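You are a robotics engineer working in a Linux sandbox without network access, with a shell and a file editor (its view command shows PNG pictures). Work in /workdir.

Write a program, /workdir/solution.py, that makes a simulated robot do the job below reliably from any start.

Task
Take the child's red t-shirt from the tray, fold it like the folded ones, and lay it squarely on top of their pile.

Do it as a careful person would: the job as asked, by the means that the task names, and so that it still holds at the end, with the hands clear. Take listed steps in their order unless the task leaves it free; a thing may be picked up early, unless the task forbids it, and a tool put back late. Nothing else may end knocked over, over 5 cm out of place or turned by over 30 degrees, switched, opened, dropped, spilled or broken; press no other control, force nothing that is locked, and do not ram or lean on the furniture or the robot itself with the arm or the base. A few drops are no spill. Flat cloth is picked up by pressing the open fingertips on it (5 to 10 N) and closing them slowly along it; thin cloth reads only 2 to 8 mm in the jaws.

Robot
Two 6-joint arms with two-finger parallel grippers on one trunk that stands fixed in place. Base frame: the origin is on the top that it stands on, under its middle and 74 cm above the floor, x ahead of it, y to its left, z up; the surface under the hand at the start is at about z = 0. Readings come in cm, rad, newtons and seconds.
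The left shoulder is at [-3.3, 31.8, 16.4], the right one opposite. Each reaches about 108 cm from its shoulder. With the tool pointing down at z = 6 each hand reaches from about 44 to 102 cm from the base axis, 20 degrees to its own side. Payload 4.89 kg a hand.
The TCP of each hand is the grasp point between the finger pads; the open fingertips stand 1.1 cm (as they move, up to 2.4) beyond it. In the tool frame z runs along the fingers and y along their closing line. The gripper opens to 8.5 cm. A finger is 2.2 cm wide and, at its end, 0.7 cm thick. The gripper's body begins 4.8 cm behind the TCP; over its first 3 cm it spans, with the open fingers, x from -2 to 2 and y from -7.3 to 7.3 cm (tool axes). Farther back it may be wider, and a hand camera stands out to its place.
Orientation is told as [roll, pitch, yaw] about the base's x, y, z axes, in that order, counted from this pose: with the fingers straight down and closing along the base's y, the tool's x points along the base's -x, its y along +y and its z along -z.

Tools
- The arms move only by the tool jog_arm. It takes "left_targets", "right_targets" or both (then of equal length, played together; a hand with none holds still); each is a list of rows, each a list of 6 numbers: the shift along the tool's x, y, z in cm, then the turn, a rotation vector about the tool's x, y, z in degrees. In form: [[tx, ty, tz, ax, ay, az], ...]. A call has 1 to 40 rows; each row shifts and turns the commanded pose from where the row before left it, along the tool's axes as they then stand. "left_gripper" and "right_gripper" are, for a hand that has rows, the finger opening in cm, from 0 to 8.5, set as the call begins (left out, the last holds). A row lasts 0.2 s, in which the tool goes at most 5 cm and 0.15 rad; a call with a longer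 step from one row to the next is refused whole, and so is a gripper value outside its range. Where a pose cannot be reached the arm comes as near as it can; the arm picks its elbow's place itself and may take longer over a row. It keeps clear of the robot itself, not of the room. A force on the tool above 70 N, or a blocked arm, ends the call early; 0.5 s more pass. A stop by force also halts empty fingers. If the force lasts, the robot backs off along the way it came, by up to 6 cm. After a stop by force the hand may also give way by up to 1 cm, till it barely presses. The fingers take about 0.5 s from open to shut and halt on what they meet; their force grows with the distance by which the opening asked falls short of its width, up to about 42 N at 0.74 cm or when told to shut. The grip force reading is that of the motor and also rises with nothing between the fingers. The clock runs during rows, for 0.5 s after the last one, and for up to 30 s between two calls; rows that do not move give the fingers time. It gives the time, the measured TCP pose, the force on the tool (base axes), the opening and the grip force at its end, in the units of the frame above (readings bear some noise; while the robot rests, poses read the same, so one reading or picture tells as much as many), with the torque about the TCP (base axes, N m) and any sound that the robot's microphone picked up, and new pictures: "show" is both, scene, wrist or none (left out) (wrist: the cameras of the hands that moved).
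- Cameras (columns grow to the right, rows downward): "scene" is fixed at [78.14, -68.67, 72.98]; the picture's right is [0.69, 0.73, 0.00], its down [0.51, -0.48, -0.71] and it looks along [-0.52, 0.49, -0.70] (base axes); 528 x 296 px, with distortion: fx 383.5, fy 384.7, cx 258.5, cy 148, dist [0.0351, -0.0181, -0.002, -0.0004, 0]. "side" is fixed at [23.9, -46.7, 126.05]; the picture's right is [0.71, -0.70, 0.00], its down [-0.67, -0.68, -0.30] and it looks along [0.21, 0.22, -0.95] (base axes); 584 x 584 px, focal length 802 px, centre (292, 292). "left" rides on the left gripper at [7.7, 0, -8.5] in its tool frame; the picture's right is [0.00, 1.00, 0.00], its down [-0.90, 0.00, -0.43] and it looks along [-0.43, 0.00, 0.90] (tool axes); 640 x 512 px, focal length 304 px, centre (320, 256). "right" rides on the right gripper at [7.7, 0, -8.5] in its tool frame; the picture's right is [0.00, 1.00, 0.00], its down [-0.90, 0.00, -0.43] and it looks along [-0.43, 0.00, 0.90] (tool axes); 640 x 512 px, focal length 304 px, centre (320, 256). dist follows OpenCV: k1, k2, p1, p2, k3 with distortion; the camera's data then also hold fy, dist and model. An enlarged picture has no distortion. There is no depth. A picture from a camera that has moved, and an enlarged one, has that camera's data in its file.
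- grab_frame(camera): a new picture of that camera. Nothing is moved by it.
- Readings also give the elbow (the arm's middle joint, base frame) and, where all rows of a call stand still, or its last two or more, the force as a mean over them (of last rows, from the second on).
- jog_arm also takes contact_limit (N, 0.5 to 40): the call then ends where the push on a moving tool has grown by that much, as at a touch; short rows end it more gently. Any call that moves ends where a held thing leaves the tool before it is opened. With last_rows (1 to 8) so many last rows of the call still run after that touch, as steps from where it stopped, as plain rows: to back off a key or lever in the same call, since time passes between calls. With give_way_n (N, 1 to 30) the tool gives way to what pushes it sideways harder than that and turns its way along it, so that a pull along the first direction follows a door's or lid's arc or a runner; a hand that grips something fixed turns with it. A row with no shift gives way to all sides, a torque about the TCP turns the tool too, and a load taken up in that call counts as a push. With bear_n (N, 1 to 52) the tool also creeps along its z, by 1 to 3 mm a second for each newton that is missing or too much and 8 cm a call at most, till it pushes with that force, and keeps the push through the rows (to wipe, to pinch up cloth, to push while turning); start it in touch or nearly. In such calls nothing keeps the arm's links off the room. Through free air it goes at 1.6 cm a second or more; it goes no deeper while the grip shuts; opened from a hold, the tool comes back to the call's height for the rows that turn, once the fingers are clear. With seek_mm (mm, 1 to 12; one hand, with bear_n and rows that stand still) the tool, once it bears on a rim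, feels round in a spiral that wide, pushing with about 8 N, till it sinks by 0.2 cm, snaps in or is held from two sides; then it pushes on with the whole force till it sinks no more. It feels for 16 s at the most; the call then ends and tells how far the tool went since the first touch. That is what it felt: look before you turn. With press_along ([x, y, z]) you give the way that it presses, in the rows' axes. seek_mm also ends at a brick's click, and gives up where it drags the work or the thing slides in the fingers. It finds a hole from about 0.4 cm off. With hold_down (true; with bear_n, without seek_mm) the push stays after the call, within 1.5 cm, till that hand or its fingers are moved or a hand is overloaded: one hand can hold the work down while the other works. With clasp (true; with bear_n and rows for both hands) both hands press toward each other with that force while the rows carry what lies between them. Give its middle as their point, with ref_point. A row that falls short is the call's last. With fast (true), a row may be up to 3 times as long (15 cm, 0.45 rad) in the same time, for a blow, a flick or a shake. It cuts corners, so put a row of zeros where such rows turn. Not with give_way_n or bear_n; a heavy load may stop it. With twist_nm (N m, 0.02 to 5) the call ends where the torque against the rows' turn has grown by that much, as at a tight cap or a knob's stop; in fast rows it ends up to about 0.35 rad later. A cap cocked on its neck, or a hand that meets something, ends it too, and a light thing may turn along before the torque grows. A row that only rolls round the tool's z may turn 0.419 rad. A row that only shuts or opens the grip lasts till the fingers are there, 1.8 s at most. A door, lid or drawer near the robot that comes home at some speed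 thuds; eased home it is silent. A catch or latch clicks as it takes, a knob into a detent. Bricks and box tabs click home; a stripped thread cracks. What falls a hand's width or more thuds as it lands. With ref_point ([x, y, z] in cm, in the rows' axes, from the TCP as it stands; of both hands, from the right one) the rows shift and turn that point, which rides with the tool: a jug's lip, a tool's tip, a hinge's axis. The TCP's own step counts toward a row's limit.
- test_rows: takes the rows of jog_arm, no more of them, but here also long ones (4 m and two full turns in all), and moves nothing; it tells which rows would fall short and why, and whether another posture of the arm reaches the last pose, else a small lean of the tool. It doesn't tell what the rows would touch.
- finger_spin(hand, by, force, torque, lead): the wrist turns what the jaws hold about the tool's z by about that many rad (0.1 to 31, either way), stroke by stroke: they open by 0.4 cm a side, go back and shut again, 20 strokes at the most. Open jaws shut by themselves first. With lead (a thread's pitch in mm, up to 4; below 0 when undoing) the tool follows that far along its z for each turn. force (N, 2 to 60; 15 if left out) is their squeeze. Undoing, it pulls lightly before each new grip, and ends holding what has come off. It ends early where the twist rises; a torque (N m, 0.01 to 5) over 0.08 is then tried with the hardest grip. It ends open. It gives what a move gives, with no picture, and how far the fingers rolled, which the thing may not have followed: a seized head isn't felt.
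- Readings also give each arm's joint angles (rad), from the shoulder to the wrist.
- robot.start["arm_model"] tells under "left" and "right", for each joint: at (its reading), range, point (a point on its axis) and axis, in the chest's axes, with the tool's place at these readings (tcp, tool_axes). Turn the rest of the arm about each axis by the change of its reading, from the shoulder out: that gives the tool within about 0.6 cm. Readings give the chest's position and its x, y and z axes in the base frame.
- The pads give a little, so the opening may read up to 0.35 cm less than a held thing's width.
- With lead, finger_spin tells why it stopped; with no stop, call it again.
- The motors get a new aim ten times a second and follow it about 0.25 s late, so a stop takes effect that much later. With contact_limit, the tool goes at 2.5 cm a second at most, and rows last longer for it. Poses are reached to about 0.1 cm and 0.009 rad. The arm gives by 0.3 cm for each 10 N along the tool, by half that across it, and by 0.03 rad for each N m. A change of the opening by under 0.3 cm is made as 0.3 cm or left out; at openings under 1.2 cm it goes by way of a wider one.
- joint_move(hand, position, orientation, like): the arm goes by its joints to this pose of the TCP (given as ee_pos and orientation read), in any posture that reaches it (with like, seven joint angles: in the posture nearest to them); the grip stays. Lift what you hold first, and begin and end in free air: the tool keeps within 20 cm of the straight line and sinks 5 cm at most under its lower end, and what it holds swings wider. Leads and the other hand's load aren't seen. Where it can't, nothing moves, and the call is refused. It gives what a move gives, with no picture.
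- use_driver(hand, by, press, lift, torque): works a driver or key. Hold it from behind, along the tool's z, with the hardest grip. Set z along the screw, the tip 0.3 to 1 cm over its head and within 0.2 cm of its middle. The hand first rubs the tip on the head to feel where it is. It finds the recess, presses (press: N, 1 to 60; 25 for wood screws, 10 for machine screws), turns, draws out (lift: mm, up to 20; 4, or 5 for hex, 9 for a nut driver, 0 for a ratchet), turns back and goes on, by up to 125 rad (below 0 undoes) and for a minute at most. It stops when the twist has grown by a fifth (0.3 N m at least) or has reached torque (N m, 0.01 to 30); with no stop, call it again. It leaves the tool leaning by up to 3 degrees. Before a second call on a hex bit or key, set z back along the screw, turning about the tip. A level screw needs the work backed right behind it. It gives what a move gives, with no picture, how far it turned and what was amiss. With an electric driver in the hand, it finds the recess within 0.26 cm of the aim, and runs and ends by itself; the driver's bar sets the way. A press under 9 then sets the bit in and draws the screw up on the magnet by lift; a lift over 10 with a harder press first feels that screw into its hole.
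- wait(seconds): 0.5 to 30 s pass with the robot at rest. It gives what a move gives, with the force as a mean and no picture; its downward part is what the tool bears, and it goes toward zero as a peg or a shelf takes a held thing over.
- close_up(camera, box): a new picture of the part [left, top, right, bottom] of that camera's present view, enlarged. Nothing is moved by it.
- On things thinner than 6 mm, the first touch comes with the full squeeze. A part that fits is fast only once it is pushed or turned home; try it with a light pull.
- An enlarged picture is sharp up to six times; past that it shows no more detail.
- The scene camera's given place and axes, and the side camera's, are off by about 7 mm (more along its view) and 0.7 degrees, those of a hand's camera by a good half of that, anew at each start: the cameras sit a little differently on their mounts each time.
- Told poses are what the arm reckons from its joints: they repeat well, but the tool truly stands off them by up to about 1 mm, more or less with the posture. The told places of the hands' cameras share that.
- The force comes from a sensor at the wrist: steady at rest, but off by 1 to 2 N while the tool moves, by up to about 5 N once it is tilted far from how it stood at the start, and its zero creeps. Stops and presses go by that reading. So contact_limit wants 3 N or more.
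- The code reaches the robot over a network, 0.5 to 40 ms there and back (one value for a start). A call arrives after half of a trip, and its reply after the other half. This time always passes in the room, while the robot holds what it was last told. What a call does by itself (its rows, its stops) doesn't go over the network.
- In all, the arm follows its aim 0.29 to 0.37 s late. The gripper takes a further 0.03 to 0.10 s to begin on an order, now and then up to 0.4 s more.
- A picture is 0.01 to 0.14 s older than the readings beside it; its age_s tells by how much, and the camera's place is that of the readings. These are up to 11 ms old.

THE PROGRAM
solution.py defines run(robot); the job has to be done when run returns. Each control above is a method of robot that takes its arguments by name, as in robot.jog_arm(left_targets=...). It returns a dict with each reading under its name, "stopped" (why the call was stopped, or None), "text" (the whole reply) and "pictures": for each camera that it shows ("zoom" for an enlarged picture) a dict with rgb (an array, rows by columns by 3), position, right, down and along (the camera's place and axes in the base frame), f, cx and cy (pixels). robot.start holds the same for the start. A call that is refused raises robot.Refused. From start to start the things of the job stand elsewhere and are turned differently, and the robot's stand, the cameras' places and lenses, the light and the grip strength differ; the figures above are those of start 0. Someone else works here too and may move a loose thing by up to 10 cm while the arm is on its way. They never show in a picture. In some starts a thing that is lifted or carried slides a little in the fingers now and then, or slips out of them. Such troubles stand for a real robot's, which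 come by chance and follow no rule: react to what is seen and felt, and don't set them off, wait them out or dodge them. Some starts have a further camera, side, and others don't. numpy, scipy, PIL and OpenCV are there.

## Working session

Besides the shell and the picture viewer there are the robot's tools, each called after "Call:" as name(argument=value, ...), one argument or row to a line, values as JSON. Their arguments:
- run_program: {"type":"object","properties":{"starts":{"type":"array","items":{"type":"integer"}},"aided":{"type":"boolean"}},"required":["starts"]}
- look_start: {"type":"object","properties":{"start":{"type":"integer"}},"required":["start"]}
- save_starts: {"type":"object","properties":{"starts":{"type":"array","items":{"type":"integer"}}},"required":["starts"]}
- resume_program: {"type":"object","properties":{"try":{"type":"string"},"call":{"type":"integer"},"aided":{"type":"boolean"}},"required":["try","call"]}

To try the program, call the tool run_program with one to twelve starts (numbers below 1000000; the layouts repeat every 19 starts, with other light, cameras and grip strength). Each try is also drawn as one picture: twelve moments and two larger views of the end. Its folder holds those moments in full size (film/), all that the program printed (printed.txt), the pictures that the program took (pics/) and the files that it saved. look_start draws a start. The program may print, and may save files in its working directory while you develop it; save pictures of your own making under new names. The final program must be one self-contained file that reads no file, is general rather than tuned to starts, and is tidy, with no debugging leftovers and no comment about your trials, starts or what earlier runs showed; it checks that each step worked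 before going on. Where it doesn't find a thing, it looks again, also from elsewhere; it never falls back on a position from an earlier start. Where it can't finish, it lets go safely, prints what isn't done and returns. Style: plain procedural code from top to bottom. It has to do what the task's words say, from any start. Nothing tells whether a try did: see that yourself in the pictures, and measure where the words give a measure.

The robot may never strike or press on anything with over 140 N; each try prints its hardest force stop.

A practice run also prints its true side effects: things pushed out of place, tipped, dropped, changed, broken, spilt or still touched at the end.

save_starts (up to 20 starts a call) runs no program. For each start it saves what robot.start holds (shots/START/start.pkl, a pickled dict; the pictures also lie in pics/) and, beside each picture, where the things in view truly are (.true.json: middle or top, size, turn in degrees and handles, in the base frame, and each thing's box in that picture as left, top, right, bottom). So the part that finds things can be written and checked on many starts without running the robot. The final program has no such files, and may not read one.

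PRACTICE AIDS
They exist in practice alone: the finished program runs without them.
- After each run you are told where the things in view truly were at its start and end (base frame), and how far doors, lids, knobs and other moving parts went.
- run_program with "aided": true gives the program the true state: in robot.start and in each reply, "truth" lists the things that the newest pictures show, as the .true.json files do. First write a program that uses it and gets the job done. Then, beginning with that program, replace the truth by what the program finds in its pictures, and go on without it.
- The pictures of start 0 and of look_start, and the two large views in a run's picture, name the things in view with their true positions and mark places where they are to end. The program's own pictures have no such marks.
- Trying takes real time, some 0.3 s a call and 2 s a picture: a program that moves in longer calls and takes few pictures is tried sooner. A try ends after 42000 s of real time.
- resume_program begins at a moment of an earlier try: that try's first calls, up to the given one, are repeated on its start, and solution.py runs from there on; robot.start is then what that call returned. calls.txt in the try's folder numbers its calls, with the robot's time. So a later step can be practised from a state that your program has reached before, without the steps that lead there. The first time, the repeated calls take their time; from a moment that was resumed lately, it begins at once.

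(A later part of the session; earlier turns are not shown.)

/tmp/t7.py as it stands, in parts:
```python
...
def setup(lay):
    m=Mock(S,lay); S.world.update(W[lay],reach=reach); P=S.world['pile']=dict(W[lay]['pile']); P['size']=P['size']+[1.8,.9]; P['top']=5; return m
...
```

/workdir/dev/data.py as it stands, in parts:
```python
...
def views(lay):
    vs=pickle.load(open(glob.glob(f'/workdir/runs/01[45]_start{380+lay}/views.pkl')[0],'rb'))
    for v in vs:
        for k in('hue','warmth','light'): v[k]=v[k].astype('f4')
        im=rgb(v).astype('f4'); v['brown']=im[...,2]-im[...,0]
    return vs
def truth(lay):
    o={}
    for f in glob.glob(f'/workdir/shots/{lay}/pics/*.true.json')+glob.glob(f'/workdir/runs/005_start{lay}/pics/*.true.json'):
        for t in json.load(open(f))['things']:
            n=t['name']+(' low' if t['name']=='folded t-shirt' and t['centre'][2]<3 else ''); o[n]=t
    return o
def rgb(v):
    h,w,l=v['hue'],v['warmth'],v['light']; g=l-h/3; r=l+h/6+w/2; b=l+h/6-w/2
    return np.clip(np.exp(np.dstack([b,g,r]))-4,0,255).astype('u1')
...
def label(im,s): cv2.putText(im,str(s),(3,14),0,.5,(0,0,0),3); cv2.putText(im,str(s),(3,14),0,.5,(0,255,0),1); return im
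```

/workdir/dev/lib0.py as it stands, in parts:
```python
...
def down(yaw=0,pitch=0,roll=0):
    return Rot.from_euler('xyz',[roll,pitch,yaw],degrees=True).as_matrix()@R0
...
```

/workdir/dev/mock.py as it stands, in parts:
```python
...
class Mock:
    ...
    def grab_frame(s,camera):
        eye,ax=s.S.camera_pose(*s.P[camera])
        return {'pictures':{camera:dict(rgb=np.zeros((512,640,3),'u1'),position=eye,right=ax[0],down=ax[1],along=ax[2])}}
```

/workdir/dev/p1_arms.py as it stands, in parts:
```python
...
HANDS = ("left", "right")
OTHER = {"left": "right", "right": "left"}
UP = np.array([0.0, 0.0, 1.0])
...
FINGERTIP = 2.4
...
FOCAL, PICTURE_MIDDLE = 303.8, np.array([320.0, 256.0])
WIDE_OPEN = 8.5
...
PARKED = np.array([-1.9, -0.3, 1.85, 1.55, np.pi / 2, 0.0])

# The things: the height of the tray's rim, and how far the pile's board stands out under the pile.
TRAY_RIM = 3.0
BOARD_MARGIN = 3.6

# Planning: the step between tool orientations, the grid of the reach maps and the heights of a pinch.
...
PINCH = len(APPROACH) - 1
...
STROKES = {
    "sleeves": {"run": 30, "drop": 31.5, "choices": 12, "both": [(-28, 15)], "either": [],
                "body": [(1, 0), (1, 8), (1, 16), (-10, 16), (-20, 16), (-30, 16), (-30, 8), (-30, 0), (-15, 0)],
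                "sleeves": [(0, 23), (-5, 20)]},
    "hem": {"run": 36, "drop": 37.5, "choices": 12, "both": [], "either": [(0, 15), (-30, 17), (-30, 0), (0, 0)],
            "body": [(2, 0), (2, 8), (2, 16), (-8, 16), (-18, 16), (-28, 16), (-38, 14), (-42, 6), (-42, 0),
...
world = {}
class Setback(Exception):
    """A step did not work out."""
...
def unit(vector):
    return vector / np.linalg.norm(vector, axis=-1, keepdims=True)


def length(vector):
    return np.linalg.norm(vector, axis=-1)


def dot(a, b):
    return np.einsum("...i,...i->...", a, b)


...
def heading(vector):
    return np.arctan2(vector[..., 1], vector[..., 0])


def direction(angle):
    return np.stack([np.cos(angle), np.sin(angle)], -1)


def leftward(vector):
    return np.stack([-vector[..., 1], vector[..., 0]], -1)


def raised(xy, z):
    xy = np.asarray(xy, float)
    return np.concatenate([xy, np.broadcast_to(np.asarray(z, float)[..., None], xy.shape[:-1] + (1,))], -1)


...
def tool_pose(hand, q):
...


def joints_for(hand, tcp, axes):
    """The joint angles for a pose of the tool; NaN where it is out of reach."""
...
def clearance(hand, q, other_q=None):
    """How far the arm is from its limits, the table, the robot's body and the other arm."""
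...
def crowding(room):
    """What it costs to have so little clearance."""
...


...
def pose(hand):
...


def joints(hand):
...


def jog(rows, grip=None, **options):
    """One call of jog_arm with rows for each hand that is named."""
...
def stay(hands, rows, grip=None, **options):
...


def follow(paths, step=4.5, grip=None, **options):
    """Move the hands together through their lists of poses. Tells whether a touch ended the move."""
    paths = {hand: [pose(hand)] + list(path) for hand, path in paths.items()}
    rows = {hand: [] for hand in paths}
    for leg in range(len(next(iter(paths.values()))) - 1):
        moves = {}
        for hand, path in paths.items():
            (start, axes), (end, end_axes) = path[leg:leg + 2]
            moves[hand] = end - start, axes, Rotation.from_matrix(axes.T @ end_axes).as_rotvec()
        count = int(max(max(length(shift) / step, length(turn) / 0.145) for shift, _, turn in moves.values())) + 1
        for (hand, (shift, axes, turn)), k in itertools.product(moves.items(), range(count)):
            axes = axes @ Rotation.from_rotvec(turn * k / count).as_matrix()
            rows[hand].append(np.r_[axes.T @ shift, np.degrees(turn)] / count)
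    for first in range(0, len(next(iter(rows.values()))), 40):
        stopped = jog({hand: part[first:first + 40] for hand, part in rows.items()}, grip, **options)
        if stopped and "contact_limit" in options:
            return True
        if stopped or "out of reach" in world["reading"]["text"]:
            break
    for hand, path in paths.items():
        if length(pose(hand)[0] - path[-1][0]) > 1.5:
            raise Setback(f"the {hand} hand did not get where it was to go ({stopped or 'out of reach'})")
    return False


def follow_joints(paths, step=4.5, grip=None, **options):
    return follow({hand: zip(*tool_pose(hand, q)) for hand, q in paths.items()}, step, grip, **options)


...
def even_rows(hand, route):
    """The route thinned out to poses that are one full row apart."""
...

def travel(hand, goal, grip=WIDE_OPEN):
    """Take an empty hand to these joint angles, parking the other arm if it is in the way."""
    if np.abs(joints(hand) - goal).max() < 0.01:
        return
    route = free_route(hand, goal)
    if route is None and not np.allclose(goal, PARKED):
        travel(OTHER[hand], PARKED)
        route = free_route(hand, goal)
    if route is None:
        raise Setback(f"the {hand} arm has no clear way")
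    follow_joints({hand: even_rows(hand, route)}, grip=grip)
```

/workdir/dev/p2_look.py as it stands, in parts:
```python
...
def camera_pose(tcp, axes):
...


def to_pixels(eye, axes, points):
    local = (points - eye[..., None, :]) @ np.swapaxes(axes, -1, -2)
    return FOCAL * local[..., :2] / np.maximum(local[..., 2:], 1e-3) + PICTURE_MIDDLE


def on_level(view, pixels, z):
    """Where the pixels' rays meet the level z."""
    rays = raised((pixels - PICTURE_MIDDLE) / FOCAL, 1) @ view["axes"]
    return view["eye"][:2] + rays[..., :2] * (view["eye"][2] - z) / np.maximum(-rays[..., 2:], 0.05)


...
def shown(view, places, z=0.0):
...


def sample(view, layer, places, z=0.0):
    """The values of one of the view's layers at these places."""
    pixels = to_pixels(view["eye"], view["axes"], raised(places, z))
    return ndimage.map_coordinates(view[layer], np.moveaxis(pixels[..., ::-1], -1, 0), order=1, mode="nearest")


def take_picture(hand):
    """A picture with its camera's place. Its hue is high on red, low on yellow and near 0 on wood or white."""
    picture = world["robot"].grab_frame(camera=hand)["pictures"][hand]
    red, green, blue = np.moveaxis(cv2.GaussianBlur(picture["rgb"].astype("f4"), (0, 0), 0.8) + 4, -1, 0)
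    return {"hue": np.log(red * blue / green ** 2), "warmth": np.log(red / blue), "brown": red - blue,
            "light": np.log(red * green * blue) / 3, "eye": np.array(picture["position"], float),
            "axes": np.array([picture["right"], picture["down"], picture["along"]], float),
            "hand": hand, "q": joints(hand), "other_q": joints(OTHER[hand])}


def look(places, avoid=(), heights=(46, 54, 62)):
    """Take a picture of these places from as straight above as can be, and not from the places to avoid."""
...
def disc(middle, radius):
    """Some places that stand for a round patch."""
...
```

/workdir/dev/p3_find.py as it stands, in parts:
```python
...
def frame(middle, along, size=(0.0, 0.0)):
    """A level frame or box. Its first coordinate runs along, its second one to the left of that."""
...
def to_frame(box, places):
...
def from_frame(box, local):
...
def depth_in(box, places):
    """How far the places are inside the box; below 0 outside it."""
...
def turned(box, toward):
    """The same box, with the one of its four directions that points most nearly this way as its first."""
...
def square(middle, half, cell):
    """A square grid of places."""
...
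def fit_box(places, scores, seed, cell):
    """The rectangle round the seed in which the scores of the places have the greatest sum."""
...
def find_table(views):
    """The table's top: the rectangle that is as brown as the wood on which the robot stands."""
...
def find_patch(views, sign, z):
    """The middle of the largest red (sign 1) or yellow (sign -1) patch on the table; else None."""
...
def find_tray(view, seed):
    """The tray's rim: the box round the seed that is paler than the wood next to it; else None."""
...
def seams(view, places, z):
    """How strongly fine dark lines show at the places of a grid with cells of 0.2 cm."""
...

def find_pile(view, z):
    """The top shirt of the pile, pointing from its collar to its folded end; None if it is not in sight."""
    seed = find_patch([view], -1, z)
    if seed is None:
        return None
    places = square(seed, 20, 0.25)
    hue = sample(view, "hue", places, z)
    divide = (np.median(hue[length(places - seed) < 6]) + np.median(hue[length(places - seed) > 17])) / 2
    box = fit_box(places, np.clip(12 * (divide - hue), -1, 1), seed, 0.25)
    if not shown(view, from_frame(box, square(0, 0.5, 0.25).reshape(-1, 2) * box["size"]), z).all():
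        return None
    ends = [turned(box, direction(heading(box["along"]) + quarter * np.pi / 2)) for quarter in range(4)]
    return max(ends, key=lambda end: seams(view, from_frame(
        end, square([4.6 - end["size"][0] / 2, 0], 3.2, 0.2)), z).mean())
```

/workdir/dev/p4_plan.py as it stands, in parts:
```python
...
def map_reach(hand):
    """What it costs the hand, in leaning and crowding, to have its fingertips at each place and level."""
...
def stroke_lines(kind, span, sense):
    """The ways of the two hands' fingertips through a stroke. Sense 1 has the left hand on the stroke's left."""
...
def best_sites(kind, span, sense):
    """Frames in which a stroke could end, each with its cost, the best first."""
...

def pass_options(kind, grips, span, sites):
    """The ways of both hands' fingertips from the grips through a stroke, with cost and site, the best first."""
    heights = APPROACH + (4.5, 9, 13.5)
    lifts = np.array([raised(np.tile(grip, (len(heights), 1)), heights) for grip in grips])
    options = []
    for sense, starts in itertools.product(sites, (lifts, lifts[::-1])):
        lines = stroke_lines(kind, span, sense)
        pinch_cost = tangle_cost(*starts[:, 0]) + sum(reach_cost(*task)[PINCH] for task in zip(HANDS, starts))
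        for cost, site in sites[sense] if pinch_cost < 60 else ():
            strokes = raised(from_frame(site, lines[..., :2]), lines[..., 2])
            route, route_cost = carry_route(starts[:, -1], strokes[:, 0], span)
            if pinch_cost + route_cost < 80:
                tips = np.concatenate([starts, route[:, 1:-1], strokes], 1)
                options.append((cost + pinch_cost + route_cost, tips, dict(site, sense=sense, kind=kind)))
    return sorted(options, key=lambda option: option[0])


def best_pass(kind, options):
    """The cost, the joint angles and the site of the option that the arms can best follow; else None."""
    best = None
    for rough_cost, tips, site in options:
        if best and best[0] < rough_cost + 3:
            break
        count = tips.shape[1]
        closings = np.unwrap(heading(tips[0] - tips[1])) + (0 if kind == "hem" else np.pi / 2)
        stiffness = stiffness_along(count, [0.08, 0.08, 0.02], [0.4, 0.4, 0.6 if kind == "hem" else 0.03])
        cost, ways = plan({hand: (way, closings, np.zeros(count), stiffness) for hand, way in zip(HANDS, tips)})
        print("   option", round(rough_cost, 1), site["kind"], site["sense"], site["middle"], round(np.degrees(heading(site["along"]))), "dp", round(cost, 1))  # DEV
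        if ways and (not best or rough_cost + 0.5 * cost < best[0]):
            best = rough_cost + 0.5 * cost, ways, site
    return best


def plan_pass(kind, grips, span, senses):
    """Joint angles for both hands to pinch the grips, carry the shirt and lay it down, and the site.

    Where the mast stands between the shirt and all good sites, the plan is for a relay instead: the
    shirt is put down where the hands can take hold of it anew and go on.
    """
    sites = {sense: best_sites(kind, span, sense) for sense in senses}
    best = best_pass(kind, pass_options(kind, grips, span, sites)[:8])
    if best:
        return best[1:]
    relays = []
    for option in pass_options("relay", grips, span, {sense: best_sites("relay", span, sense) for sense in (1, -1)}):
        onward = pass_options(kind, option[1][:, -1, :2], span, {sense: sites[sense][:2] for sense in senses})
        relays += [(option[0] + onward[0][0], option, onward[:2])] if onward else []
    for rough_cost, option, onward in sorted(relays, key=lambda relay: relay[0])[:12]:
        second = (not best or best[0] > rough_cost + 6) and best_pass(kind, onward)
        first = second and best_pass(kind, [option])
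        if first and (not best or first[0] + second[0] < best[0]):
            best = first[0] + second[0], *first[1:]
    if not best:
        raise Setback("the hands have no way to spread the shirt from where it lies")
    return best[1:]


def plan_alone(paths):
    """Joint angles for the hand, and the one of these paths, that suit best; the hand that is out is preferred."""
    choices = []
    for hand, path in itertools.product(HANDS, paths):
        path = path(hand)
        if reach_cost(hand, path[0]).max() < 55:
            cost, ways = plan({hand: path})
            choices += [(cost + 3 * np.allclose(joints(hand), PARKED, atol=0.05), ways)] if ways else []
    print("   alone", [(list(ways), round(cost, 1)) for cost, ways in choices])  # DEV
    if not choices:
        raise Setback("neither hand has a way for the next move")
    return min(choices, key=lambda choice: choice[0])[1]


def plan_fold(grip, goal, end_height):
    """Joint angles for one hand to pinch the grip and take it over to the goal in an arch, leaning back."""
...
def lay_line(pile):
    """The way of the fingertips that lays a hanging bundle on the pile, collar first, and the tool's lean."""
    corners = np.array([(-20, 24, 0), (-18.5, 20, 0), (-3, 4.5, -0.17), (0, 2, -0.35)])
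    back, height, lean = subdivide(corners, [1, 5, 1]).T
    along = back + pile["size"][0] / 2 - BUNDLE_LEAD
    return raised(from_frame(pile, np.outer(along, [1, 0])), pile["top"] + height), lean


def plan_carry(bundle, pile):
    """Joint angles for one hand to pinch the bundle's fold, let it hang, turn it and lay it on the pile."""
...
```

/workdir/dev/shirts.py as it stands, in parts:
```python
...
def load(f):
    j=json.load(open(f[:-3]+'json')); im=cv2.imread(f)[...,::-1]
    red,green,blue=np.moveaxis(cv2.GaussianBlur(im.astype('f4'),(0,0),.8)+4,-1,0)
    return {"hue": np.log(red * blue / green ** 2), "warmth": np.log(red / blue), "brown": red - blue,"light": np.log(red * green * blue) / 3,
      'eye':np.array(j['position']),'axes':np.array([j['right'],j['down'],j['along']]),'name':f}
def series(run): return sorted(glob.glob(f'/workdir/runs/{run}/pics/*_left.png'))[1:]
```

View /tmp/m.png

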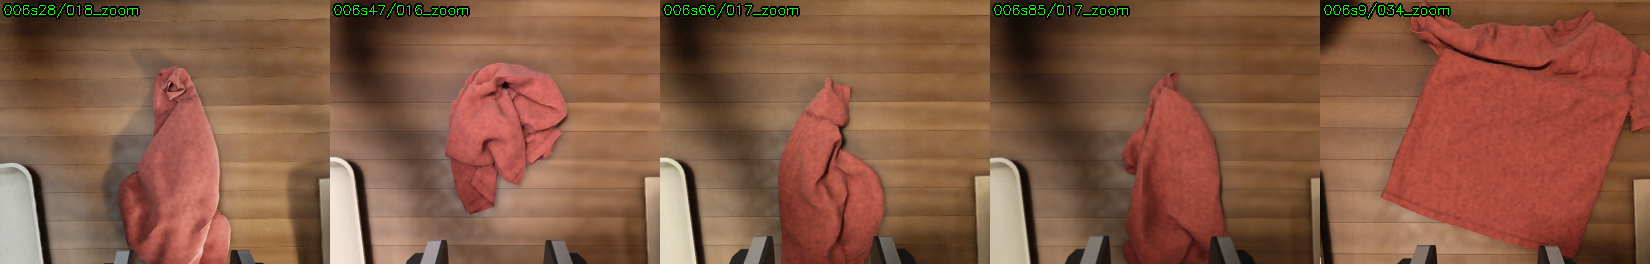

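```bash
cd /workdir && python - <<'E'
def sub(f,a,b,n=1):
    s=open(f).read(); assert s.count(a)>=1,(f,a); open(f,'w').write(s.replace(a,b) if n==0 else s.replace(a,b,n))
f='dev/p1_arms.py'
sub(f,'''# The things: the height of the tray's rim, and how far the pile's board stands out under the pile.
TRAY_RIM = 3.0
BOARD_MARGIN = 3.6
''','''# The things: the heights of the tray's rim and of the pile, how far the pile's board stands out under it,
# the hue from which on cloth counts as red, and the length and width of the flat shirt's body.
TRAY_RIM, PILE_HEIGHT, BOARD_MARGIN = 3.0, 5.0, 3.6
RED = 0.22
BODY = np.array([44.0, 32.0])
SLEEVE_SPAN = 42.0
''')
sub(f,'''    for first in range(0, len(next(iter(rows.values()))), 40):
        stopped = jog({hand: part[first:first + 40] for hand, part in rows.items()}, grip, **options)
        if stopped and "contact_limit" in options:
            return True
        if stopped or "out of reach" in world["reading"]["text"]:
            break
    for hand, path in paths.items():
        if length(pose(hand)[0] - path[-1][0]) > 1.5:
            raise Setback(f"the {hand} hand did not get where it was to go ({stopped or 'out of reach'})")
    return False
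''','''    for first in range(0, len(next(iter(rows.values()))), 40):
        stopped = jog({hand: part[first:first + 40] for hand, part in rows.items()}, grip, **options)
        if stopped or "out of reach" in world["reading"]["text"]:
            break
    for hand, path in paths.items():
        if length(pose(hand)[0] - path[-1][0]) > 1.5 and not (stopped and "contact_limit" in options):
            raise Setback(f"the {hand} hand did not get where it was to go ({stopped or 'out of reach'})")
''')
sub(f,'Move the hands together through their lists of poses. Tells whether a touch ended the move.','Move the hands together through their lists of poses.')
sub(f,'''def follow_joints(paths, step=4.5, grip=None, **options):
    return follow({hand: zip(*tool_pose(hand, q)) for hand, q in paths.items()}, step, grip, **options)
''','''def poses(ways, part=slice(None)):
    """The lists of poses for this part of the hands' ways, which are given in joint angles."""
    return {hand: list(zip(*tool_pose(hand, way[part]))) for hand, way in ways.items()}
''')
sub(f,'follow_joints({hand: even_rows(hand, route)}, grip=grip)','follow(poses({hand: even_rows(hand, route)}), grip=WIDE_OPEN)')
sub(f,'def travel(hand, goal, grip=WIDE_OPEN):','def travel(hand, goal):')
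f='dev/p2_look.py'
sub(f,'''def to_pixels(eye, axes, points):
    local = (points - eye[..., None, :]) @ np.swapaxes(axes, -1, -2)
    return FOCAL * local[..., :2] / np.maximum(local[..., 2:], 1e-3) + PICTURE_MIDDLE


def on_level(view, pixels, z):
    """Where the pixels' rays meet the level z."""
    rays = raised((pixels - PICTURE_MIDDLE) / FOCAL, 1) @ view["axes"]
    return view["eye"][:2] + rays[..., :2] * (view["eye"][2] - z) / np.maximum(-rays[..., 2:], 0.05)
''','''def to_pixels(eye, axes, points, focal=FOCAL, middle=PICTURE_MIDDLE):
    local = (points - eye[..., None, :]) @ np.swapaxes(axes, -1, -2)
    return focal * local[..., :2] / np.maximum(local[..., 2:], 1e-3) + middle
''')
sub(f,'pixels = to_pixels(view["eye"], view["axes"], raised(places, z))','pixels = to_pixels(view["eye"], view["axes"], raised(places, z), *view["lens"])')
sub(f,'''def take_picture(hand):
    """A picture with its camera's place. Its hue is high on red, low on yellow and near 0 on wood or white."""
    picture = world["robot"].grab_frame(camera=hand)["pictures"][hand]
''','''def take_picture(hand, close_up_of=None):
    """A picture with its camera's place. Its hue is high on red, low on yellow and near 0 on wood or white."""
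    if close_up_of is None:
        picture = world["robot"].grab_frame(camera=hand)["pictures"][hand]
    else:
        middle = to_pixels(*camera_pose(*pose(hand)), close_up_of[None])[0].clip(80, 2 * PICTURE_MIDDLE - 81)
        box = np.r_[middle - 80, middle + 80].astype(int).tolist()
        picture = world["robot"].close_up(camera=hand, box=box)["pictures"]["zoom"]
''')
sub(f,'''            "hand": hand, "q"''','''            "lens": (picture["f"], np.array([picture["cx"], picture["cy"]])),
            "hand": hand, "q"''')
f='dev/p3_find.py'
sub(f,'''def find_pile(view, z):
    """The top shirt of the pile, pointing from its collar to its folded end; None if it is not in sight."""
''','''def find_pile(view):
    """The top shirt of the pile, pointing from its collar to its folded end; None if it is not in sight."""
    z = PILE_HEIGHT - 0.4
''')
sub(f,'''    return max(ends, key=lambda end: seams(view, from_frame(
        end, square([4.6 - end["size"][0] / 2, 0], 3.2, 0.2)), z).mean())''','''    box = max(ends, key=lambda end: seams(view, from_frame(
        end, square([4.6 - end["size"][0] / 2, 0], 3.2, 0.2)), z).mean())
    collar, rounding = 0.9, 0.9
    return frame(from_frame(box, (-collar / 2, 0)), box["along"], box["size"] + (collar + rounding, rounding))''')
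f='dev/p4_plan.py'
sub(f,'def pass_options(kind, grips, span, sites):','def pass_options(kind, grips, span, sites, swap=False):')
sub(f,'''    for sense, starts in itertools.product(sites, (lifts, lifts[::-1])):
        lines = stroke_lines(kind, span, sense)
''','''    for sense, order in [(sense, order) for sense in sites for order in (1, -1) if side in (0, sense * order)]:
        starts, lines = lifts[::order], stroke_lines(kind, span, sense)
''')
sub(f,'sites, swap=False):\n    """The ways of both hands\' fingertips from the grips through a stroke, with cost and site, the best first."""',
 'sites, side=0):\n    """The ways of both hands\' fingertips from the grips through a stroke, with cost and site, the best first.\n\n    The first grip is to end on the stroke\'s left (side 1), on its right (-1) or on either (0).\n    """')
sub(f,'''        if ways and (not best or rough_cost + 0.5 * cost < best[0]):
            best = rough_cost + 0.5 * cost, ways, site
''','''        cost = rough_cost + 0.5 * cost + (0.4 * folding_cost(site) if ways and kind == "hem" else 0)
        if ways and (not best or cost < best[0]):
            best = cost, ways, site
''')
sub(f,'def plan_pass(kind, grips, span, senses):','def plan_pass(kind, grips, span, side):')
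sub(f,'''    sites = {sense: best_sites(kind, span, sense) for sense in senses}
    best = best_pass(kind, pass_options(kind, grips, span, sites)[:8])''','''    sites = {sense: best_sites(kind, span, sense) for sense in (1, -1)}
    best = best_pass(kind, pass_options(kind, grips, span, sites, side)[:10])''')
sub(f,'{sense: sites[sense][:2] for sense in senses}','{sense: sites[sense][:2] for sense in sites}')
sub(f,'''    """Joint angles for the hand, and the one of these paths, that suit best; the hand that is out is preferred."""
    choices = []
''','''    """The cost and the joint angles for the hand and the path that suit best; the hand that is out is preferred."""
    choices = [(np.inf, None)]
''')
sub(f,'''            choices += [(cost + 3 * np.allclose(joints(hand), PARKED, atol=0.05), ways)] if ways else []
    print("   alone", [(list(ways), round(cost, 1)) for cost, ways in choices])  # DEV
    if not choices:
        raise Setback("neither hand has a way for the next move")
    return min(choices, key=lambda choice: choice[0])[1]
''','''            choices.append((cost + 3 * np.allclose(joints(hand), PARKED, atol=0.05), ways))
    return min(choices, key=lambda choice: choice[0])
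''')
sub(f,'pile["top"] + height','PILE_HEIGHT + height')
open(f,'a').write('''

def folding_cost(site):
    """What the folds and the carry to the pile cost over the usual, if the shirt's hem is laid down at this site."""
    moves = [[(v, side * u), (v, side * (18 - u))] for v, u in ((-30, 20), (-1, 15)) for side in (1, -1)]
    costs = [plan_fold(*from_frame(site, move), 1.5)[0] for move in moves + [[(0, 0), (-34, 0)]]]
    costs.append(plan_carry(frame(from_frame(site, (-30, 0)), site["along"], (24, 18)), world["pile"])[0])
    print("      folding", np.round(costs, 1))  # DEV
    return np.clip(np.array(costs) - 5, 0, 150).sum()
''')
sub('dev/data.py',"        im=rgb(v)","        v['lens']=(S.FOCAL,S.PICTURE_MIDDLE)\n        im=rgb(v)")
sub('dev/shirts.py',"'name':f}","'name':f,'lens':(j['f'],np.array([j['cx'],j['cy']]))}")
E
cat > dev/p35_shirt.py <<'E'


# ---------------------------------------------------------------- finding the shirt

def find_shirt(view, z):
    """The shirt's cells, its outline and which of the outline is in sight; None if it is not there."""
    seed = find_patch([view], 1, z)
    if seed is None:
        return None
    places = square(seed, 48, 0.25)
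    red, light = sample(view, "hue", places, z) > RED, sample(view, "light", places, z)
    depth = depth_in(world["table"], places)
    red &= (depth > 0) | (depth > -5) & (light > np.median(light[red & (depth > 0)]) - 0.5)
    labels, _ = ndimage.label(ndimage.binary_opening(red, iterations=2))
    mask = ndimage.binary_fill_holes(labels == 1 + np.bincount(labels.ravel(), minlength=2)[1:].argmax())
    if not mask.any():
        return None
    cells, outline = places[mask], places[mask & ~ndimage.binary_erosion(mask)]
    clear = shown(view, outline + unit(outline - cells.mean(0)), z)
    return {"cells": cells, "outline": outline, "clear": clear, "places": places, "mask": mask, "z": z,
            "area": mask.sum() * 0.25 ** 2, "hand": view["hand"]}


def shirt_box(shirt):
    """The rectangle that the shirt fills best."""
    return fit_box(shirt["places"][::2, ::2], 2.0 * shirt["mask"][::2, ::2] - 1, shirt["cells"].mean(0), 0.5)


def extreme(places, toward):
    return places[(places @ toward).argmax()]


def tip_of(shirt, toward, radius=3.0):
    """The middle of the cloth that lies farthest out in a direction."""
    reach = shirt["cells"] @ toward
    end = extreme(shirt["cells"], toward)
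    return shirt["cells"][(reach > reach.max() - radius) & (length(shirt["cells"] - end) < 2.5 * radius)].mean(0)


def far_ends(shirt, across=None):
    """The shirt's two ends in about this direction, or else in that of its greatest length."""
    if across is None:
        directions = direction(np.radians(np.arange(180)))
        across = directions[np.ptp(shirt["outline"] @ directions.T, axis=0).argmax()]
    for _ in range(3):
        ends = np.array([tip_of(shirt, across), tip_of(shirt, -across)])
        across = unit(ends[0] - ends[1])
    return ends


def hem_corners(shirt, down):
    """Places just inside the two corners that lie in this direction, the left one first."""
    return np.array([extreme(shirt["outline"], down + 0.6 * out) - 1.8 * down - 1.2 * out
                     for out in (leftward(down), -leftward(down))])


def find_body(shirt):
    """The frame of a shirt that is spread out, from its collar toward its hem; None if it is not spread out."""
    box = shirt_box(shirt)
    box = turned(box, box["axes"][box["size"].argmax()])
    if np.abs(box["size"] - BODY + (2.5, 0)).max() > 6:
        return None
    v, u = to_frame(box, shirt["cells"]).T
    box = turned(box, -box["along"] * np.sign(v[np.abs(u) > box["size"][1] / 2].sum() or 1))
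    v = to_frame(box, shirt["outline"])[:, 0]
    return frame(from_frame(box, (v.min(), 0)), box["along"], (np.ptp(v), box["size"][1]))


def lies_flat(shirt, body):
    """Whether the body has its full size and its corners, and both sleeves show."""
    v, u = to_frame(body, shirt["outline"]).T
    out = np.abs(u) - body["size"][1] / 2
    sleeves = [out[(side * u > 0) & (v < 20)].max(initial=0) for side in (1, -1)]
    corners = [(out + v - body["size"][0])[side * u > 0].max() for side in (1, -1)]
    print("   flat?", body["size"].round(1), np.round(sleeves, 1), np.round(corners, 1), np.abs(out[(v > 22) & (v < body["size"][0] - 5)]).max().round(1), shirt["area"])  # DEV
    return (np.all(np.abs(body["size"] - BODY) < 2.5) and min(sleeves) > 2 and min(corners) > -3.5
            and np.abs(out[(v > 22) & (v < body["size"][0] - 5)]).max() < 2)


def shows_front(shirt, body):
    """Whether the deep neckline of the shirt's front is to be seen below the collar."""
    view = take_picture(shirt["hand"], raised(from_frame(body, (7, 0)), 0.5))
    grid = square(np.array([7.0, 0.0]), 7, 0.2)
    lines = seams(view, from_frame(body, grid + 0.1 * grid[..., 1:] ** 2 * (-1, 0)), 0.5)[:, 20:-20].mean(1)
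    v = grid[:, 0, 0]
    print("   neck", (1000 * lines[::2]).astype(int).tolist())  # DEV
    return lines[(v > 4.5) & (v < 9)].max() > 1.6 * lines[v > 9.5].max()


def track(body, known, outline):
    """The frame, moved so that the known places in it lie on the outline again."""
    tree = cKDTree(outline)
    for _ in range(40):
        placed = from_frame(body, known)
        distances, nearest = tree.query(placed)
        good = distances <= np.percentile(distances, 85)
        old, new = placed[good], outline[nearest[good]]
        turn = np.angle(np.vdot((old - old.mean(0)) @ (1, 1j), (new - new.mean(0)) @ (1, 1j)))
        middle = from_frame(frame(new.mean(0), direction(turn)), body["middle"] - old.mean(0))
        body = frame(middle, direction(heading(body["along"]) + turn), body["size"])
    return body
E
cat > dev/p5_steps.py <<'E'


# ---------------------------------------------------------------- seeing where things are

def survey():
    """Look round for the table, first ahead and then behind. Gives the places of the shirt and the pile."""
    views = [look(disc(np.array([42, -32]), 34))]
    for middle in np.array([(42, 32), (-36, 36), (-30, -10), (-36, -45), (70, 0)]):
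        views.append(look(disc(middle, 34)))
        world["table"] = find_table(views)
        red, yellow = find_patch(views, 1, 2), find_patch(views, -1, PILE_HEIGHT)
        if yellow is None and "pile" in world:
            yellow = world["pile"]["middle"]
        if red is not None and yellow is not None and (len(views) > 3 or min(red[0], yellow[0]) > 10):
            return red, yellow
    raise Setback("the shirt or the pile is not to be found")


def see_pile(seed):
    """Note where the pile is now."""
    eyes = []
    for _ in range(3):
        view = look(disc(seed, 20), eyes)
        pile = find_pile(view)
        if pile:
            world["pile"] = pile
            return
        eyes.append(view["eye"])
        seed = find_patch([view], -1, PILE_HEIGHT)
        seed = survey()[1] if seed is None else seed
    raise Setback("the pile is not to be seen as a whole")


def see_shirt(places, z=0.5):
    """The shirt, which should lie about these places. It is looked at from elsewhere till all of it shows."""
    eyes, best = [], None
    for _ in range(4):
        view = look(places, eyes)
        shirt = find_shirt(view, z)
        if shirt is None:
            places = disc(survey()[0], 25)
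            continue
        if best is None or shirt["clear"].mean() > best["clear"].mean():
            best = dict(shirt, view=view)
        if best["clear"].mean() > 0.98 - 0.05 * len(eyes):
            return best
        eyes.append(view["eye"])
        places = surroundings(shirt, 4)
    raise Setback("the shirt is not to be seen as a whole")


def surroundings(shirt, margin):
    """Some places round the shirt, and its middle."""
    ring = [extreme(shirt["outline"], out) + margin * out for out in direction(np.arange(20) * np.pi / 10)]
    return np.array(ring + [shirt["cells"].mean(0)])


def unmoved(hand, shirt):
    """Whether the hand's camera shows the shirt where it was."""
    now = find_shirt(take_picture(hand), shirt["z"])
    if now is None or now["clear"].sum() < 20:
        return False
    print("   hover", hand, np.percentile(cKDTree(shirt["outline"]).query(now["outline"][now["clear"]])[0], [50, 75, 90]).round(1))  # DEV
    return np.percentile(cKDTree(shirt["outline"]).query(now["outline"][now["clear"]])[0], 75) < 2.0


# ---------------------------------------------------------------- handling cloth

def opening(hand):
    return world["reading"][hand + "_opening"]


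def holding(hands):
    return all(opening(hand) > 0.05 for hand in hands)


def let_go(hands, grip):
    """Open the jaws this far and draw the hands back from the cloth."""
    stay(hands, 1, grip)
    paths = {}
    for hand in hands:
        tcp, axes = pose(hand)
        drifts = square(0, 6, 2.0).reshape(-1, 2)
        goals = tcp + 3 * UP - 8 * axes[:, 2] + raised(drifts, 0) if tcp[2] < 25 else tcp + raised(drifts, 0)
        ways = joints_for(hand, tcp + np.linspace(0.25, 1, 4)[:, None, None] * (goals - tcp), axes)
        costs = crowding(clearance(hand, ways, joints(OTHER[hand]))).sum(0) + 0.5 * length(drifts) ** 2
        paths[hand] = [(goals[costs.argmin()], axes)]
    follow(paths, 3)


def pinch(ways, shirt, grip, force=6):
    """Bring the hands down at the start of their ways and pinch up the cloth. Tells whether all of them hold it."""
    starts = {hand: ways[hand][0] if hand in ways else PARKED for hand in sorted(HANDS, key=ways.__contains__)}
    for hand in list(starts) * 2:
        travel(hand, starts[hand])
    if any(np.abs(joints(hand) - start).max() > 0.1 for hand, start in starts.items()):
        raise Setback("the arms are in each other's way")
    if not any(unmoved(hand, shirt) for hand in ways):
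        print("The shirt is not where it was.")
        return False
    follow(poses(ways, slice(1, PINCH)), 4.2, grip)
    for hand, path in poses(ways, slice(PINCH, PINCH + 1)).items():
        follow({hand: path}, contact_limit=5)
    stay(ways, 2, bear_n=force)
    stay(ways, 1, 0, bear_n=force)
    print("   pinch", [(hand, opening(hand), np.round(pose(hand)[0], 1).tolist(), round(np.degrees(np.arccos(-pose(hand)[1][2, 2])))) for hand in ways])  # DEV
    if holding(ways):
        return True
    print("The pinch missed the cloth.")
    let_go(ways, grip)
    return False


def haul(paths, step):
    """Move hands that hold cloth. If it leaves one of them, they go on, so that the rest of it is put down."""
    for _ in paths:
        try:
            return follow(paths, step)
        except Setback:
            if "left the tool" not in (world["reading"]["stopped"] or ""):
                raise
            print("The cloth slipped from a hand.")
            offsets = sum(length(np.array([tcp for tcp, _ in path]) - pose(hand)[0]) for hand, path in paths.items())
            paths = {hand: path[min(offsets.argmin() + 1, len(path) - 1):] for hand, path in paths.items()}
    return follow(paths, step)


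def haul_apart(ways, step):
    """Haul the shirt with both hands, which part by degrees and no farther than the cloth between them lets them."""
    (left, left_axes), (right, right_axes) = (tool_pose(hand, ways[hand][PINCH + 1:]) for hand in HANDS)
    apart = left - right + FINGERTIP * (left_axes - right_axes)[..., 2]
    allowed, first = length(apart[0]), 0
    while first < len(apart):
        pull = np.subtract(world["reading"]["right_force"], world["reading"]["left_force"]) / 2
        taut = first > 0 and dot(pull, unit(apart[first - 1])) > 9
        print("   apart", round(allowed, 1), dot(pull, unit(apart[first - 1])).round(1))  # DEV
        allowed += -2.5 if taut else 3.5
        wider = np.flatnonzero(length(apart[first:]) > allowed)
        part = slice(first, len(apart) if taut or not wider.size else first + wider[0] + 1)
        excess = unit(apart) * np.clip(length(apart) - allowed, 0, None)[:, None] / 2
        haul({"left": list(zip(left - excess, left_axes))[part],
              "right": list(zip(right + excess, right_axes))[part]}, step)
        first = part.stop


# ---------------------------------------------------------------- the job

def make_pass(shirt, kind, grips, side=0):
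    """Take the shirt up by two places and lay it down in a stroke. Gives it anew, and the site if all went well."""
    span = length(grips[0] - grips[1]) + 0.6 if kind == "hem" else SLEEVE_SPAN
    ways, site = plan_pass(kind, grips, span, side)
    print("pass", kind, side, grips.round(1).tolist(), site["kind"], site["sense"], site["middle"], round(np.degrees(heading(site["along"]))))  # DEV
    if not pinch(ways, shirt, 4):
        return see_shirt(surroundings(shirt, 6), shirt["z"]), None
    haul_apart(ways, 4.6)
    held = holding(HANDS)
    let_go(HANDS, 3)
    covered = np.array(STROKES[site["kind"]]["body"] + STROKES[site["kind"]]["sleeves"] + [(0, span / 2 + 2)])
    return see_shirt(from_frame(site, np.r_[covered, covered * (1, -1)])), dict(site, held=held)


def spread_shirt(shirt):
    """Lay the shirt flat on its face. Gives the shirt and the frame of its body."""
    last, hem_passes = None, 0
    for _ in range(9):
        body = find_body(shirt)
        flat = body and lies_flat(shirt, body)
        if flat and not shows_front(shirt, body):
            return shirt, body
        if body and hem_passes < 4:
            move = "hem", hem_corners(shirt, body["along"]), -1 if shows_front(shirt, body) else 1
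        elif last and last["held"] and last["kind"] == "sleeves":
            move = "hem", hem_corners(shirt, -last["along"])
        else:
            move = "sleeves", far_ends(shirt, leftward(last["along"]) if last and last["held"] else None)
        shirt, site = make_pass(shirt, *move)
        last = site or last
        hem_passes = hem_passes + 1 if move[0] == "hem" else 0
    raise Setback("the shirt would not lie flat")


def fold(shirt, grip, goal, width, end_height, allowance=0.0):
    """Pinch the shirt at the grip with jaws this wide and lay that place on the goal.

    A thick pinch has used up cloth, so the way is shortened by the allowance for each cm in the jaws.
    """
    cost, ways = plan_fold(grip, goal, end_height)
    if ways is None:
        raise Setback("neither hand has a way for the next fold")
    print("fold", grip.round(1), goal.round(1), list(ways), round(cost, 1))  # DEV
    if pinch(ways, shirt, width):
        (hand, path), = poses(ways, slice(PINCH + 1, None)).items()
        extra = allowance * (0.28 - min(opening(hand), 0.5)) * unit(goal - grip)
        haul({hand: [(tcp + raised(extra * share, 0), axes)
                     for (tcp, axes), share in zip(path, np.linspace(0, 1, len(path)))]}, 3)
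        let_go(ways, 2.5)


def side_grip(outline, side, part):
    """The place just inside a sleeve's end or a corner of the hem, in the frame of the body."""
    outline = outline[side * outline[:, 1] > 0]
    if part == "hem":
        v = extreme(outline, (1, side))[0] - 2.5
        return np.array([v, outline[np.abs(outline[:, 0] - v) < 0.5, 1].mean() - 0.9 * side])
    outline = outline[outline[:, 0] < 21]
    end = extreme(outline, (0, side))
    return end + 1.8 * unit(outline[length(outline - end) < 4.5].mean(0) - end)


def fold_sides(shirt, body):
    """Fold each side in, its sleeve first, to the width of the pile. Gives the shirt and the frame of its body."""
    half = world["pile"]["size"][1] / 2
    flat = to_frame(body, shirt["outline"])
    for side, part in itertools.product((1, -1), ("sleeve", "hem")):
        crease = half - 0.2 if part == "hem" else half - 0.15 - 0.35 * side
        v, u = side_grip(flat, side, part)
        goal = (v - 1.5 * (part == "hem"), 2 * side * crease - u)
        for _ in range(3):
            outline = to_frame(body, shirt["outline"])
            grip = side_grip(outline, side, part)
            fold(shirt, *from_frame(body, [grip, goal]), 4, *((1.2,) if part == "hem" else (1.8, 13)))
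            shirt = see_shirt(surroundings(shirt, 2))
            body = track(body, outline[side * outline[:, 1] < 3], shirt["outline"])
            v, u = to_frame(body, shirt["outline"]).T
            print("   sides", side, part, widths(body, shirt))  # DEV
            if (side * u[v > 30 if part == "hem" else v < 18]).max() < half + 2.5:
                break
        else:
            raise Setback(f"a {part} would not stay folded in")
    return shirt, body


def fold_hem_up(shirt):
    """Fold the strip to the length of the pile. Gives the shirt and its box, which points from collar to fold."""
    strip = shirt["box"]
    crease = world["pile"]["size"][0] + 1.5
    for _ in range(3):
        v, u = to_frame(strip, shirt["outline"]).T
        grip = v[(np.abs(u) < 3) & (v > 0)].mean() - 2.3
        fold(shirt, *from_frame(strip, [(grip, 0), (2 * (v.min() + crease) - grip, 0)]), 6.5, 2.4)
        shirt = see_shirt(surroundings(shirt, 2), 1.2)
        strip = shirt["box"] = turned(shirt_box(shirt), strip["along"])
        print("   cross", strip["size"], widths(strip, shirt))  # DEV
        if strip["size"][0] < crease + 3:
            return shirt
        if strip["size"][0] < BODY[0] - 6:
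            break
    raise Setback("the hem would not stay folded up")


def put_on_pile(shirt):
    """Turn the bundle over onto the pile."""
    for _ in range(3):
        see_pile(world["pile"]["middle"])
        pile = world["pile"]
        cost, ways = plan_carry(shirt["box"], pile)
        if ways is None:
            cost, ways = plan_carry(shirt["box"], turned(pile, -pile["along"]))
        if ways is None:
            raise Setback("neither hand has a way to the pile")
        print("carry", pile["middle"].round(1), pile["size"], round(np.degrees(heading(pile["along"])), 1), list(ways), round(cost, 1))  # DEV
        if pinch(ways, shirt, 8.3):
            first_lay = 1 - len(lay_line(pile)[0])
            haul(poses(ways, slice(PINCH + 1, first_lay)), 2.5)
            take_picture(*ways)  # DEV
            haul(poses(ways, slice(first_lay, None)), 2.5)
            let_go(ways, 3.5)
            return
        along = shirt["box"]["along"]
        shirt = see_shirt(surroundings(shirt, 6), 1.2)
        shirt["box"] = turned(shirt_box(shirt), along)
    raise Setback("the bundle could not be pinched")


def run(robot):
    dev_start(robot)  # DEV
    world.update(robot=robot, reading=robot.start, reach={hand: map_reach(hand) for hand in HANDS})
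    red, yellow = survey()
    see_pile(yellow)
    shirt = see_shirt(disc(red, 20), 1.0)
    world["tray"] = find_tray(shirt["view"], shirt["cells"].mean(0))
    shirt, body = spread_shirt(shirt)
    shirt, body = fold_sides(shirt, body)
    shirt["box"] = turned(shirt_box(shirt), body["along"])
    shirt = fold_hem_up(shirt)
    put_on_pile(shirt)
    shirt = see_shirt(disc(world["pile"]["middle"], 20), PILE_HEIGHT + 1)
    print("   result", widths(world["pile"], shirt))  # DEV
    take_picture(shirt["hand"], raised(world["pile"]["middle"], 6))  # DEV
E
cat > dev/x_log.py <<'E'


def widths(F, shirt):
    q = to_frame(F, shirt["outline"]); lo, hi = q[:, 0].min(), q[:, 0].max(); o = []
    for v in lo + (hi - lo) * np.array([.1, .25, .4, .55, .7, .85, .95]):
        k = abs(q[:, 0] - v) < .4
        if k.any(): o.append('%.1f/%.1f' % (q[k, 1].min(), q[k, 1].max()))
    return ' '.join(o) + ' v %.1f %.1f' % (lo, hi)


def dev_start(robot):
    import builtins, time, pickle
    log = open('log.txt', 'w', buffering=1); t0 = time.time()
    def say(*a):
        builtins.print('%5.1f %4d' % (world.get("reading", {}).get("time_s", 0), time.time() - t0), *a, file=log)
        if not str(a[0]).startswith((' ', 'pass', 'fold', 'carry')): builtins.print(*a)
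    G = globals(); G['print'] = say
    real_take, real_jog, views = take_picture, jog, []
    def take(*a):
        v = real_take(*a); views.append({k: v[k] for k in ('eye', 'axes', 'lens', 'hand', 'q', 'other_q')})
        pickle.dump(dict(views=views, **{k: world.get(k) for k in ('table', 'tray', 'pile')}), open('state.pkl', 'wb'))
        return v
    def jog2(rows, grip=None, **o):
        s = real_jog(rows, grip, **o)
        if s and 'contact_limit' not in o: say('   STOP', s)
        return s
    G['take_picture'], G['jog'] = take, jog2
E
cat > dev/build.sh <<'E'
#!/bin/bash
# build.sh [extra files...]: concatenates the parts (+ extras) into solution.py
cd /workdir; cat dev/p1_*.py dev/p2_*.py dev/p3_*.py dev/p35_*.py dev/p4_*.py dev/p5_*.py "$@" > solution.py; python -m py_compile solution.py && wc -l solution.py
E
dev/build.sh dev/x_log.py; export OMP_NUM_THREADS=1; python - <<'E'
import sys,time; sys.path.insert(0,'/workdir/dev')
from data import *; from shirts import *
W=pickle.load(open('/workdir/dev/worlds.pkl','rb'))
for lay in range(19):
    S.world.update(W[lay]); t=truth(lay)['wash tray']; v=views(lay)[-1]; t0=time.time()
    s=S.find_shirt(v,1.); F=S.frame(t['centre'][:2],S.direction(np.radians(t['yaw']-97)))
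    g=S.to_frame(F,S.far_ends(s)); print(lay,g[np.argsort(g[:,1])].round(1).tolist(),s['clear'].mean().round(2),s['area'],S.find_body(s),round(time.time()-t0,1))
S.world.update(W[9]); S.shown=lambda v,p,z=0: np.ones(p.shape[:-1],bool)
for r in sorted(glob.glob('/workdir/runs/01[23]_*'))+sorted(glob.glob('/workdir/runs/009_*')):
    fs=series(r.split('/')[-1]); v=dict(load(fs[0]),hand='left'); s=S.find_shirt(v,.5); b0=S.find_body(s); h=S.hem_corners(s,np.array([-1.,0]))
    v=dict(load(fs[1]),hand='left'); s=S.find_shirt(v,.5); b=S.find_body(s)
    print(r[-12:],b0 and b0['size'].round(),S.length(h[0]-h[1]).round(1),b['middle'].round(1),np.degrees(S.heading(b['along'])).round(),end=''); S.lies_flat(s,b) or print('NOT FLAT')
E
```

```text
1243 solution.py
0 [[7.1, -6.4], [-6.1, 8.1]] 1.0 291.1875 None 0.1
1 [[6.5, -6.2], [-6.2, 8.1]] 1.0 280.9375 None 0.1
2 [[6.7, -6.5], [-6.0, 7.7]] 1.0 276.6875 None 0.1
3 [[7.0, -6.4], [-5.6, 7.7]] 1.0 275.5 None 0.1
4 [[6.8, -6.3], [-6.3, 8.0]] 1.0 284.9375 None 0.1
5 [[6.6, -6.4], [-6.5, 7.7]] 1.0 284.1875 None 0.1
6 [[7.4, -6.5], [-5.6, 7.5]] 1.0 279.125 None 0.1
7 [[6.9, -6.4], [-5.8, 7.4]] 1.0 274.75 None 0.1
8 [[6.6, -6.5], [-6.3, 7.6]] 1.0 283.0625 None 0.1
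9 [[6.6, -6.9], [-6.4, 7.6]] 1.0 285.5 None 0.1
10 [[7.0, -6.8], [-6.0, 7.2]] 1.0 284.0625 None 0.1
11 [[6.8, -6.5], [-6.4, 7.9]] 1.0 289.875 None 0.1
12 [[7.4, -7.4], [-5.7, 7.4]] 1.0 297.6875 None 0.1
13 [[7.3, -6.3], [-5.5, 7.5]] 1.0 269.8125 None 0.1
14 [[6.8, -6.4], [-6.0, 7.7]] 1.0 276.5 None 0.1
15 [[6.3, -6.4], [-6.9, 8.1]] 1.0 287.0625 None 0.1
16 [[7.0, -5.8], [-6.0, 8.5]] 1.0 283.375 None 0.1
17 [[7.4, -6.5], [-6.0, 7.8]] 1.0 299.1875 None 0.1
18 [[7.6, -6.0], [-6.0, 7.6]] 1.0 288.5 None 0.1
012_start123 None 27.2 [63.8 -0.2] 179.0   flat? [44.5 32.5] [4.2 7.1] [-2.3 -1.2] 0.6 1474.875
012_start142 None 27.1 [63.6 -0.6] 179.0   flat? [44.1 32.5] [3.9 6.5] [-1.4 -2.1] 0.5 1436.75
012_start161 None 27.9 [63.9  0.1] -179.0   flat? [44.7 32.5] [4.3 7.8] [-1.2 -1.9] 0.2 1483.5625
012_start180 None 26.6 [63.2  0.6] -180.0   flat? [43.5 32. ] [4.  4.7] [-1.2 -3. ] 1.0 1371.0625
012_start199 None 26.1 [63.4  0.8] -179.0   flat? [43.8 32. ] [4.4 5.7] [-2.4 -2. ] 0.9 1388.1875
012_start218 None 27.0 [63.2  1.3] -178.0   flat? [43.8 32.5] [4.2 4. ] [-1.5 -1.5] 0.8 1398.5625
013_start237 None 26.9 [63.7 -2. ] -179.0   flat? [44.6 32.5] [4.8 5.4] [-1.4 -2.3] 0.6 1436.5
013_start256 None 24.7 [62.7 -0.2] -179.0   flat? [43.2 31. ] [4.7 5.1] [-0.9 -4. ] 1.2 1345.5625
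NOT FLAT
013_start275 None 25.7 [63.3 -2.7] 179.0   flat? [43.5 32. ] [3.2 4.3] [-1.7 -3.2] 1.1 1366.75
013_start294 None 27.1 [63.5 -2. ] 179.0   flat? [43.8 32. ] [5.1 7. ] [-1.4 -2.8] 1.0 1422.5625
013_start313 None 26.6 [64.1 -2.6] 179.0   flat? [44.6 32.5] [3.2 5.9] [-1.1 -1.9] 0.8 1432.125
013_start332 None 25.9 [63.7 -1.9] -179.0   flat? [43.9 32. ] [3.2 5.9] [-2.2 -3.6] 1.7 1355.5
NOT FLAT
009_start104 None 26.4 [63.5  0.1] -180.0   flat? [43.5 32. ] [5.1 5.4] [-1.9 -2.4] 0.6 1388.75
/009_start28 None 27.1 [63.9  0.2] 179.0   flat? [43.8 32. ] [3.7 4.9] [-1.3 -2.6] 0.6 1368.1875
/009_start47 None 25.6 [63.4  1. ] -179.0   flat? [43.7 32.5] [3.7 4.8] [-3.  -3.4] 1.5 1388.75
/009_start66 None 26.6 [63.9  0.1] 179.0   flat? [43.8 32. ] [4.8 4.8] [-1. -2.] 0.4 1392.9375
/009_start85 None 27.6 [63.4  1.8] -178.0   flat? [44.1 32.5] [5.5 4.8] [-2.1 -2.3] 1.0 1433.625
s/009_start9 None 27.6 [63.7 -0.1] 179.0   flat? [44.3 32.5] [4.5 5.9] [-1.8 -1.9] 0.5 1424.6875
```

```bash
cd /workdir && sed -i 's/def tip_of(shirt, toward, radius=3.0)/def tip_of(shirt, toward, radius=2.5)/; s/< 2.5 \* radius/< 3 * radius/' dev/p35_shirt.py && sed -i 's/grips\[1\]) + 0.6 if/grips[1]) + 1 if/' dev/p5_steps.py && dev/build.sh && cat > /tmp/t6.py <<'E'
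from t7 import *
def short(x):
    return ' '.join(p for p in x.split(';') if 'inf' not in p or 'folding' in p)
def site(r): s=r[1]; return f"{s['kind']} {s['sense']} {s['middle']} {np.degrees(S.heading(s['along'])):.0f}"
for lay in map(int,sys.argv[1:]):
    m=setup(lay); t0=time.time()
    t=truth(lay)['wash tray']; F=S.frame(t['centre'][:2],S.direction(np.radians(t['yaw']-97)))
    r,x=q(S.plan_pass,'sleeves',S.from_frame(F,[(6.6,-6.9),(-6,8)]),42,0); o=[lay,r and site(r)]
    if r and r[1]['kind']=='relay': r,x=q(S.plan_pass,'sleeves',S.from_frame(r[1],[(0,21),(0,-21)]),42,0); o+=[r and site(r)]
    if r:
        t1=time.time(); r,x=q(S.plan_pass,'hem',S.from_frame(r[1],[(-28,-13.5),(-28,13.5)]),28,0); o+=[r and site(r),r and q(S.folding_cost,r[1])[1][14:],round(time.time()-t1)]
    if r: r,x=q(S.plan_pass,'hem',S.from_frame(r[1],[(0,14.5),(0,-14.5)]),30,-1); o+=[r and site(r),r and q(S.folding_cost,r[1])[1][14:]]
    print(*o,sep=' | ')
E
cd /tmp; export OMP_NUM_THREADS=1; python t6.py 0 2 5 18 > o1.txt & python t6.py 3 6 15 9 > o2.txt; wait; cat o1.txt o2.txt | sed 's/\. / /g; s/  */ /g'; cd /workdir; dev/build.sh dev/x_log.py
```

```text
1216 solution.py
0 | sleeves 1 [48 14.] 75 | hem 1 [58 2.] 15 | 1.1 1.1 1.1 1.1 1.1 0 ; | 16 | hem -1 [ 24 -12.] -155 | 1.1 1.1 1.1 1.1 1.1 0 ;
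2 | relay -1 [-34 16.] -105 | sleeves 1 [-18 2.] -35 | hem -1 [-50 34.] 130 | 1.1 1.1 1.1 1.1 6 3.8; | 20 | hem 1 [-16 4.] -30 | 1.1 1.1 5.5 20.1 3.3 2.4;
5 | sleeves -1 [ 28 -22.] -135 | hem 1 [48 -2.] 45 | 1.2 1.1 1.1 1.1 5.8 0.5; | 15 | hem -1 [ 28 -28.] -125 | 1.1 1.1 1.1 1.1 2.4 0.5;
18 | sleeves -1 [ 18 -42.] -155 | hem 1 [48 10.] 45 | 1.6 1.1 1.1 1.1 1.1 0.6; | 32 | hem -1 [34 0.] 75 | 3.3 2.9 1.1 1.1 14.4 0.6;
3 | relay -1 [-32 16.] -105 | sleeves -1 [-42 26.] 125 | hem -1 [-50 28.] 145 | 5.2 9.5 1.1 1.1 3.4 5.1; | 14 | hem 1 [-24 12.] -35 | 4.5 1.1 3.5 5.3 1.6 5.1;
6 | relay -1 [-34 16.] -105 | sleeves 1 [-18 8.] -5 | hem -1 [-56 24.] 150 | 3.4 3.3 1.1 1.1 6.3 3.3; | 10 | hem 1 [-26 10.] -30 | 1.1 1.1 4.5 5 1.1 0.6;
15 | sleeves 1 [ 54 -16.] -5 | hem -1 [16 -8.] 165 | 1.1 1.1 1.6 1.1 1.1 0 ; | 50 | hem 1 [ 56 -12.] 0 | 1.1 9.7 1.1 1.1 1.1 0 ;
9 | sleeves -1 [26 -4.] -170 | hem 1 [66 -4.] -5 | 1.1 1.1 1.1 1.1 1.1 0 ; | 16 | hem -1 [20 6.] 165 | 1.1 1.1 1.1 1.1 1.1 0 ;
1243 solution.py
```

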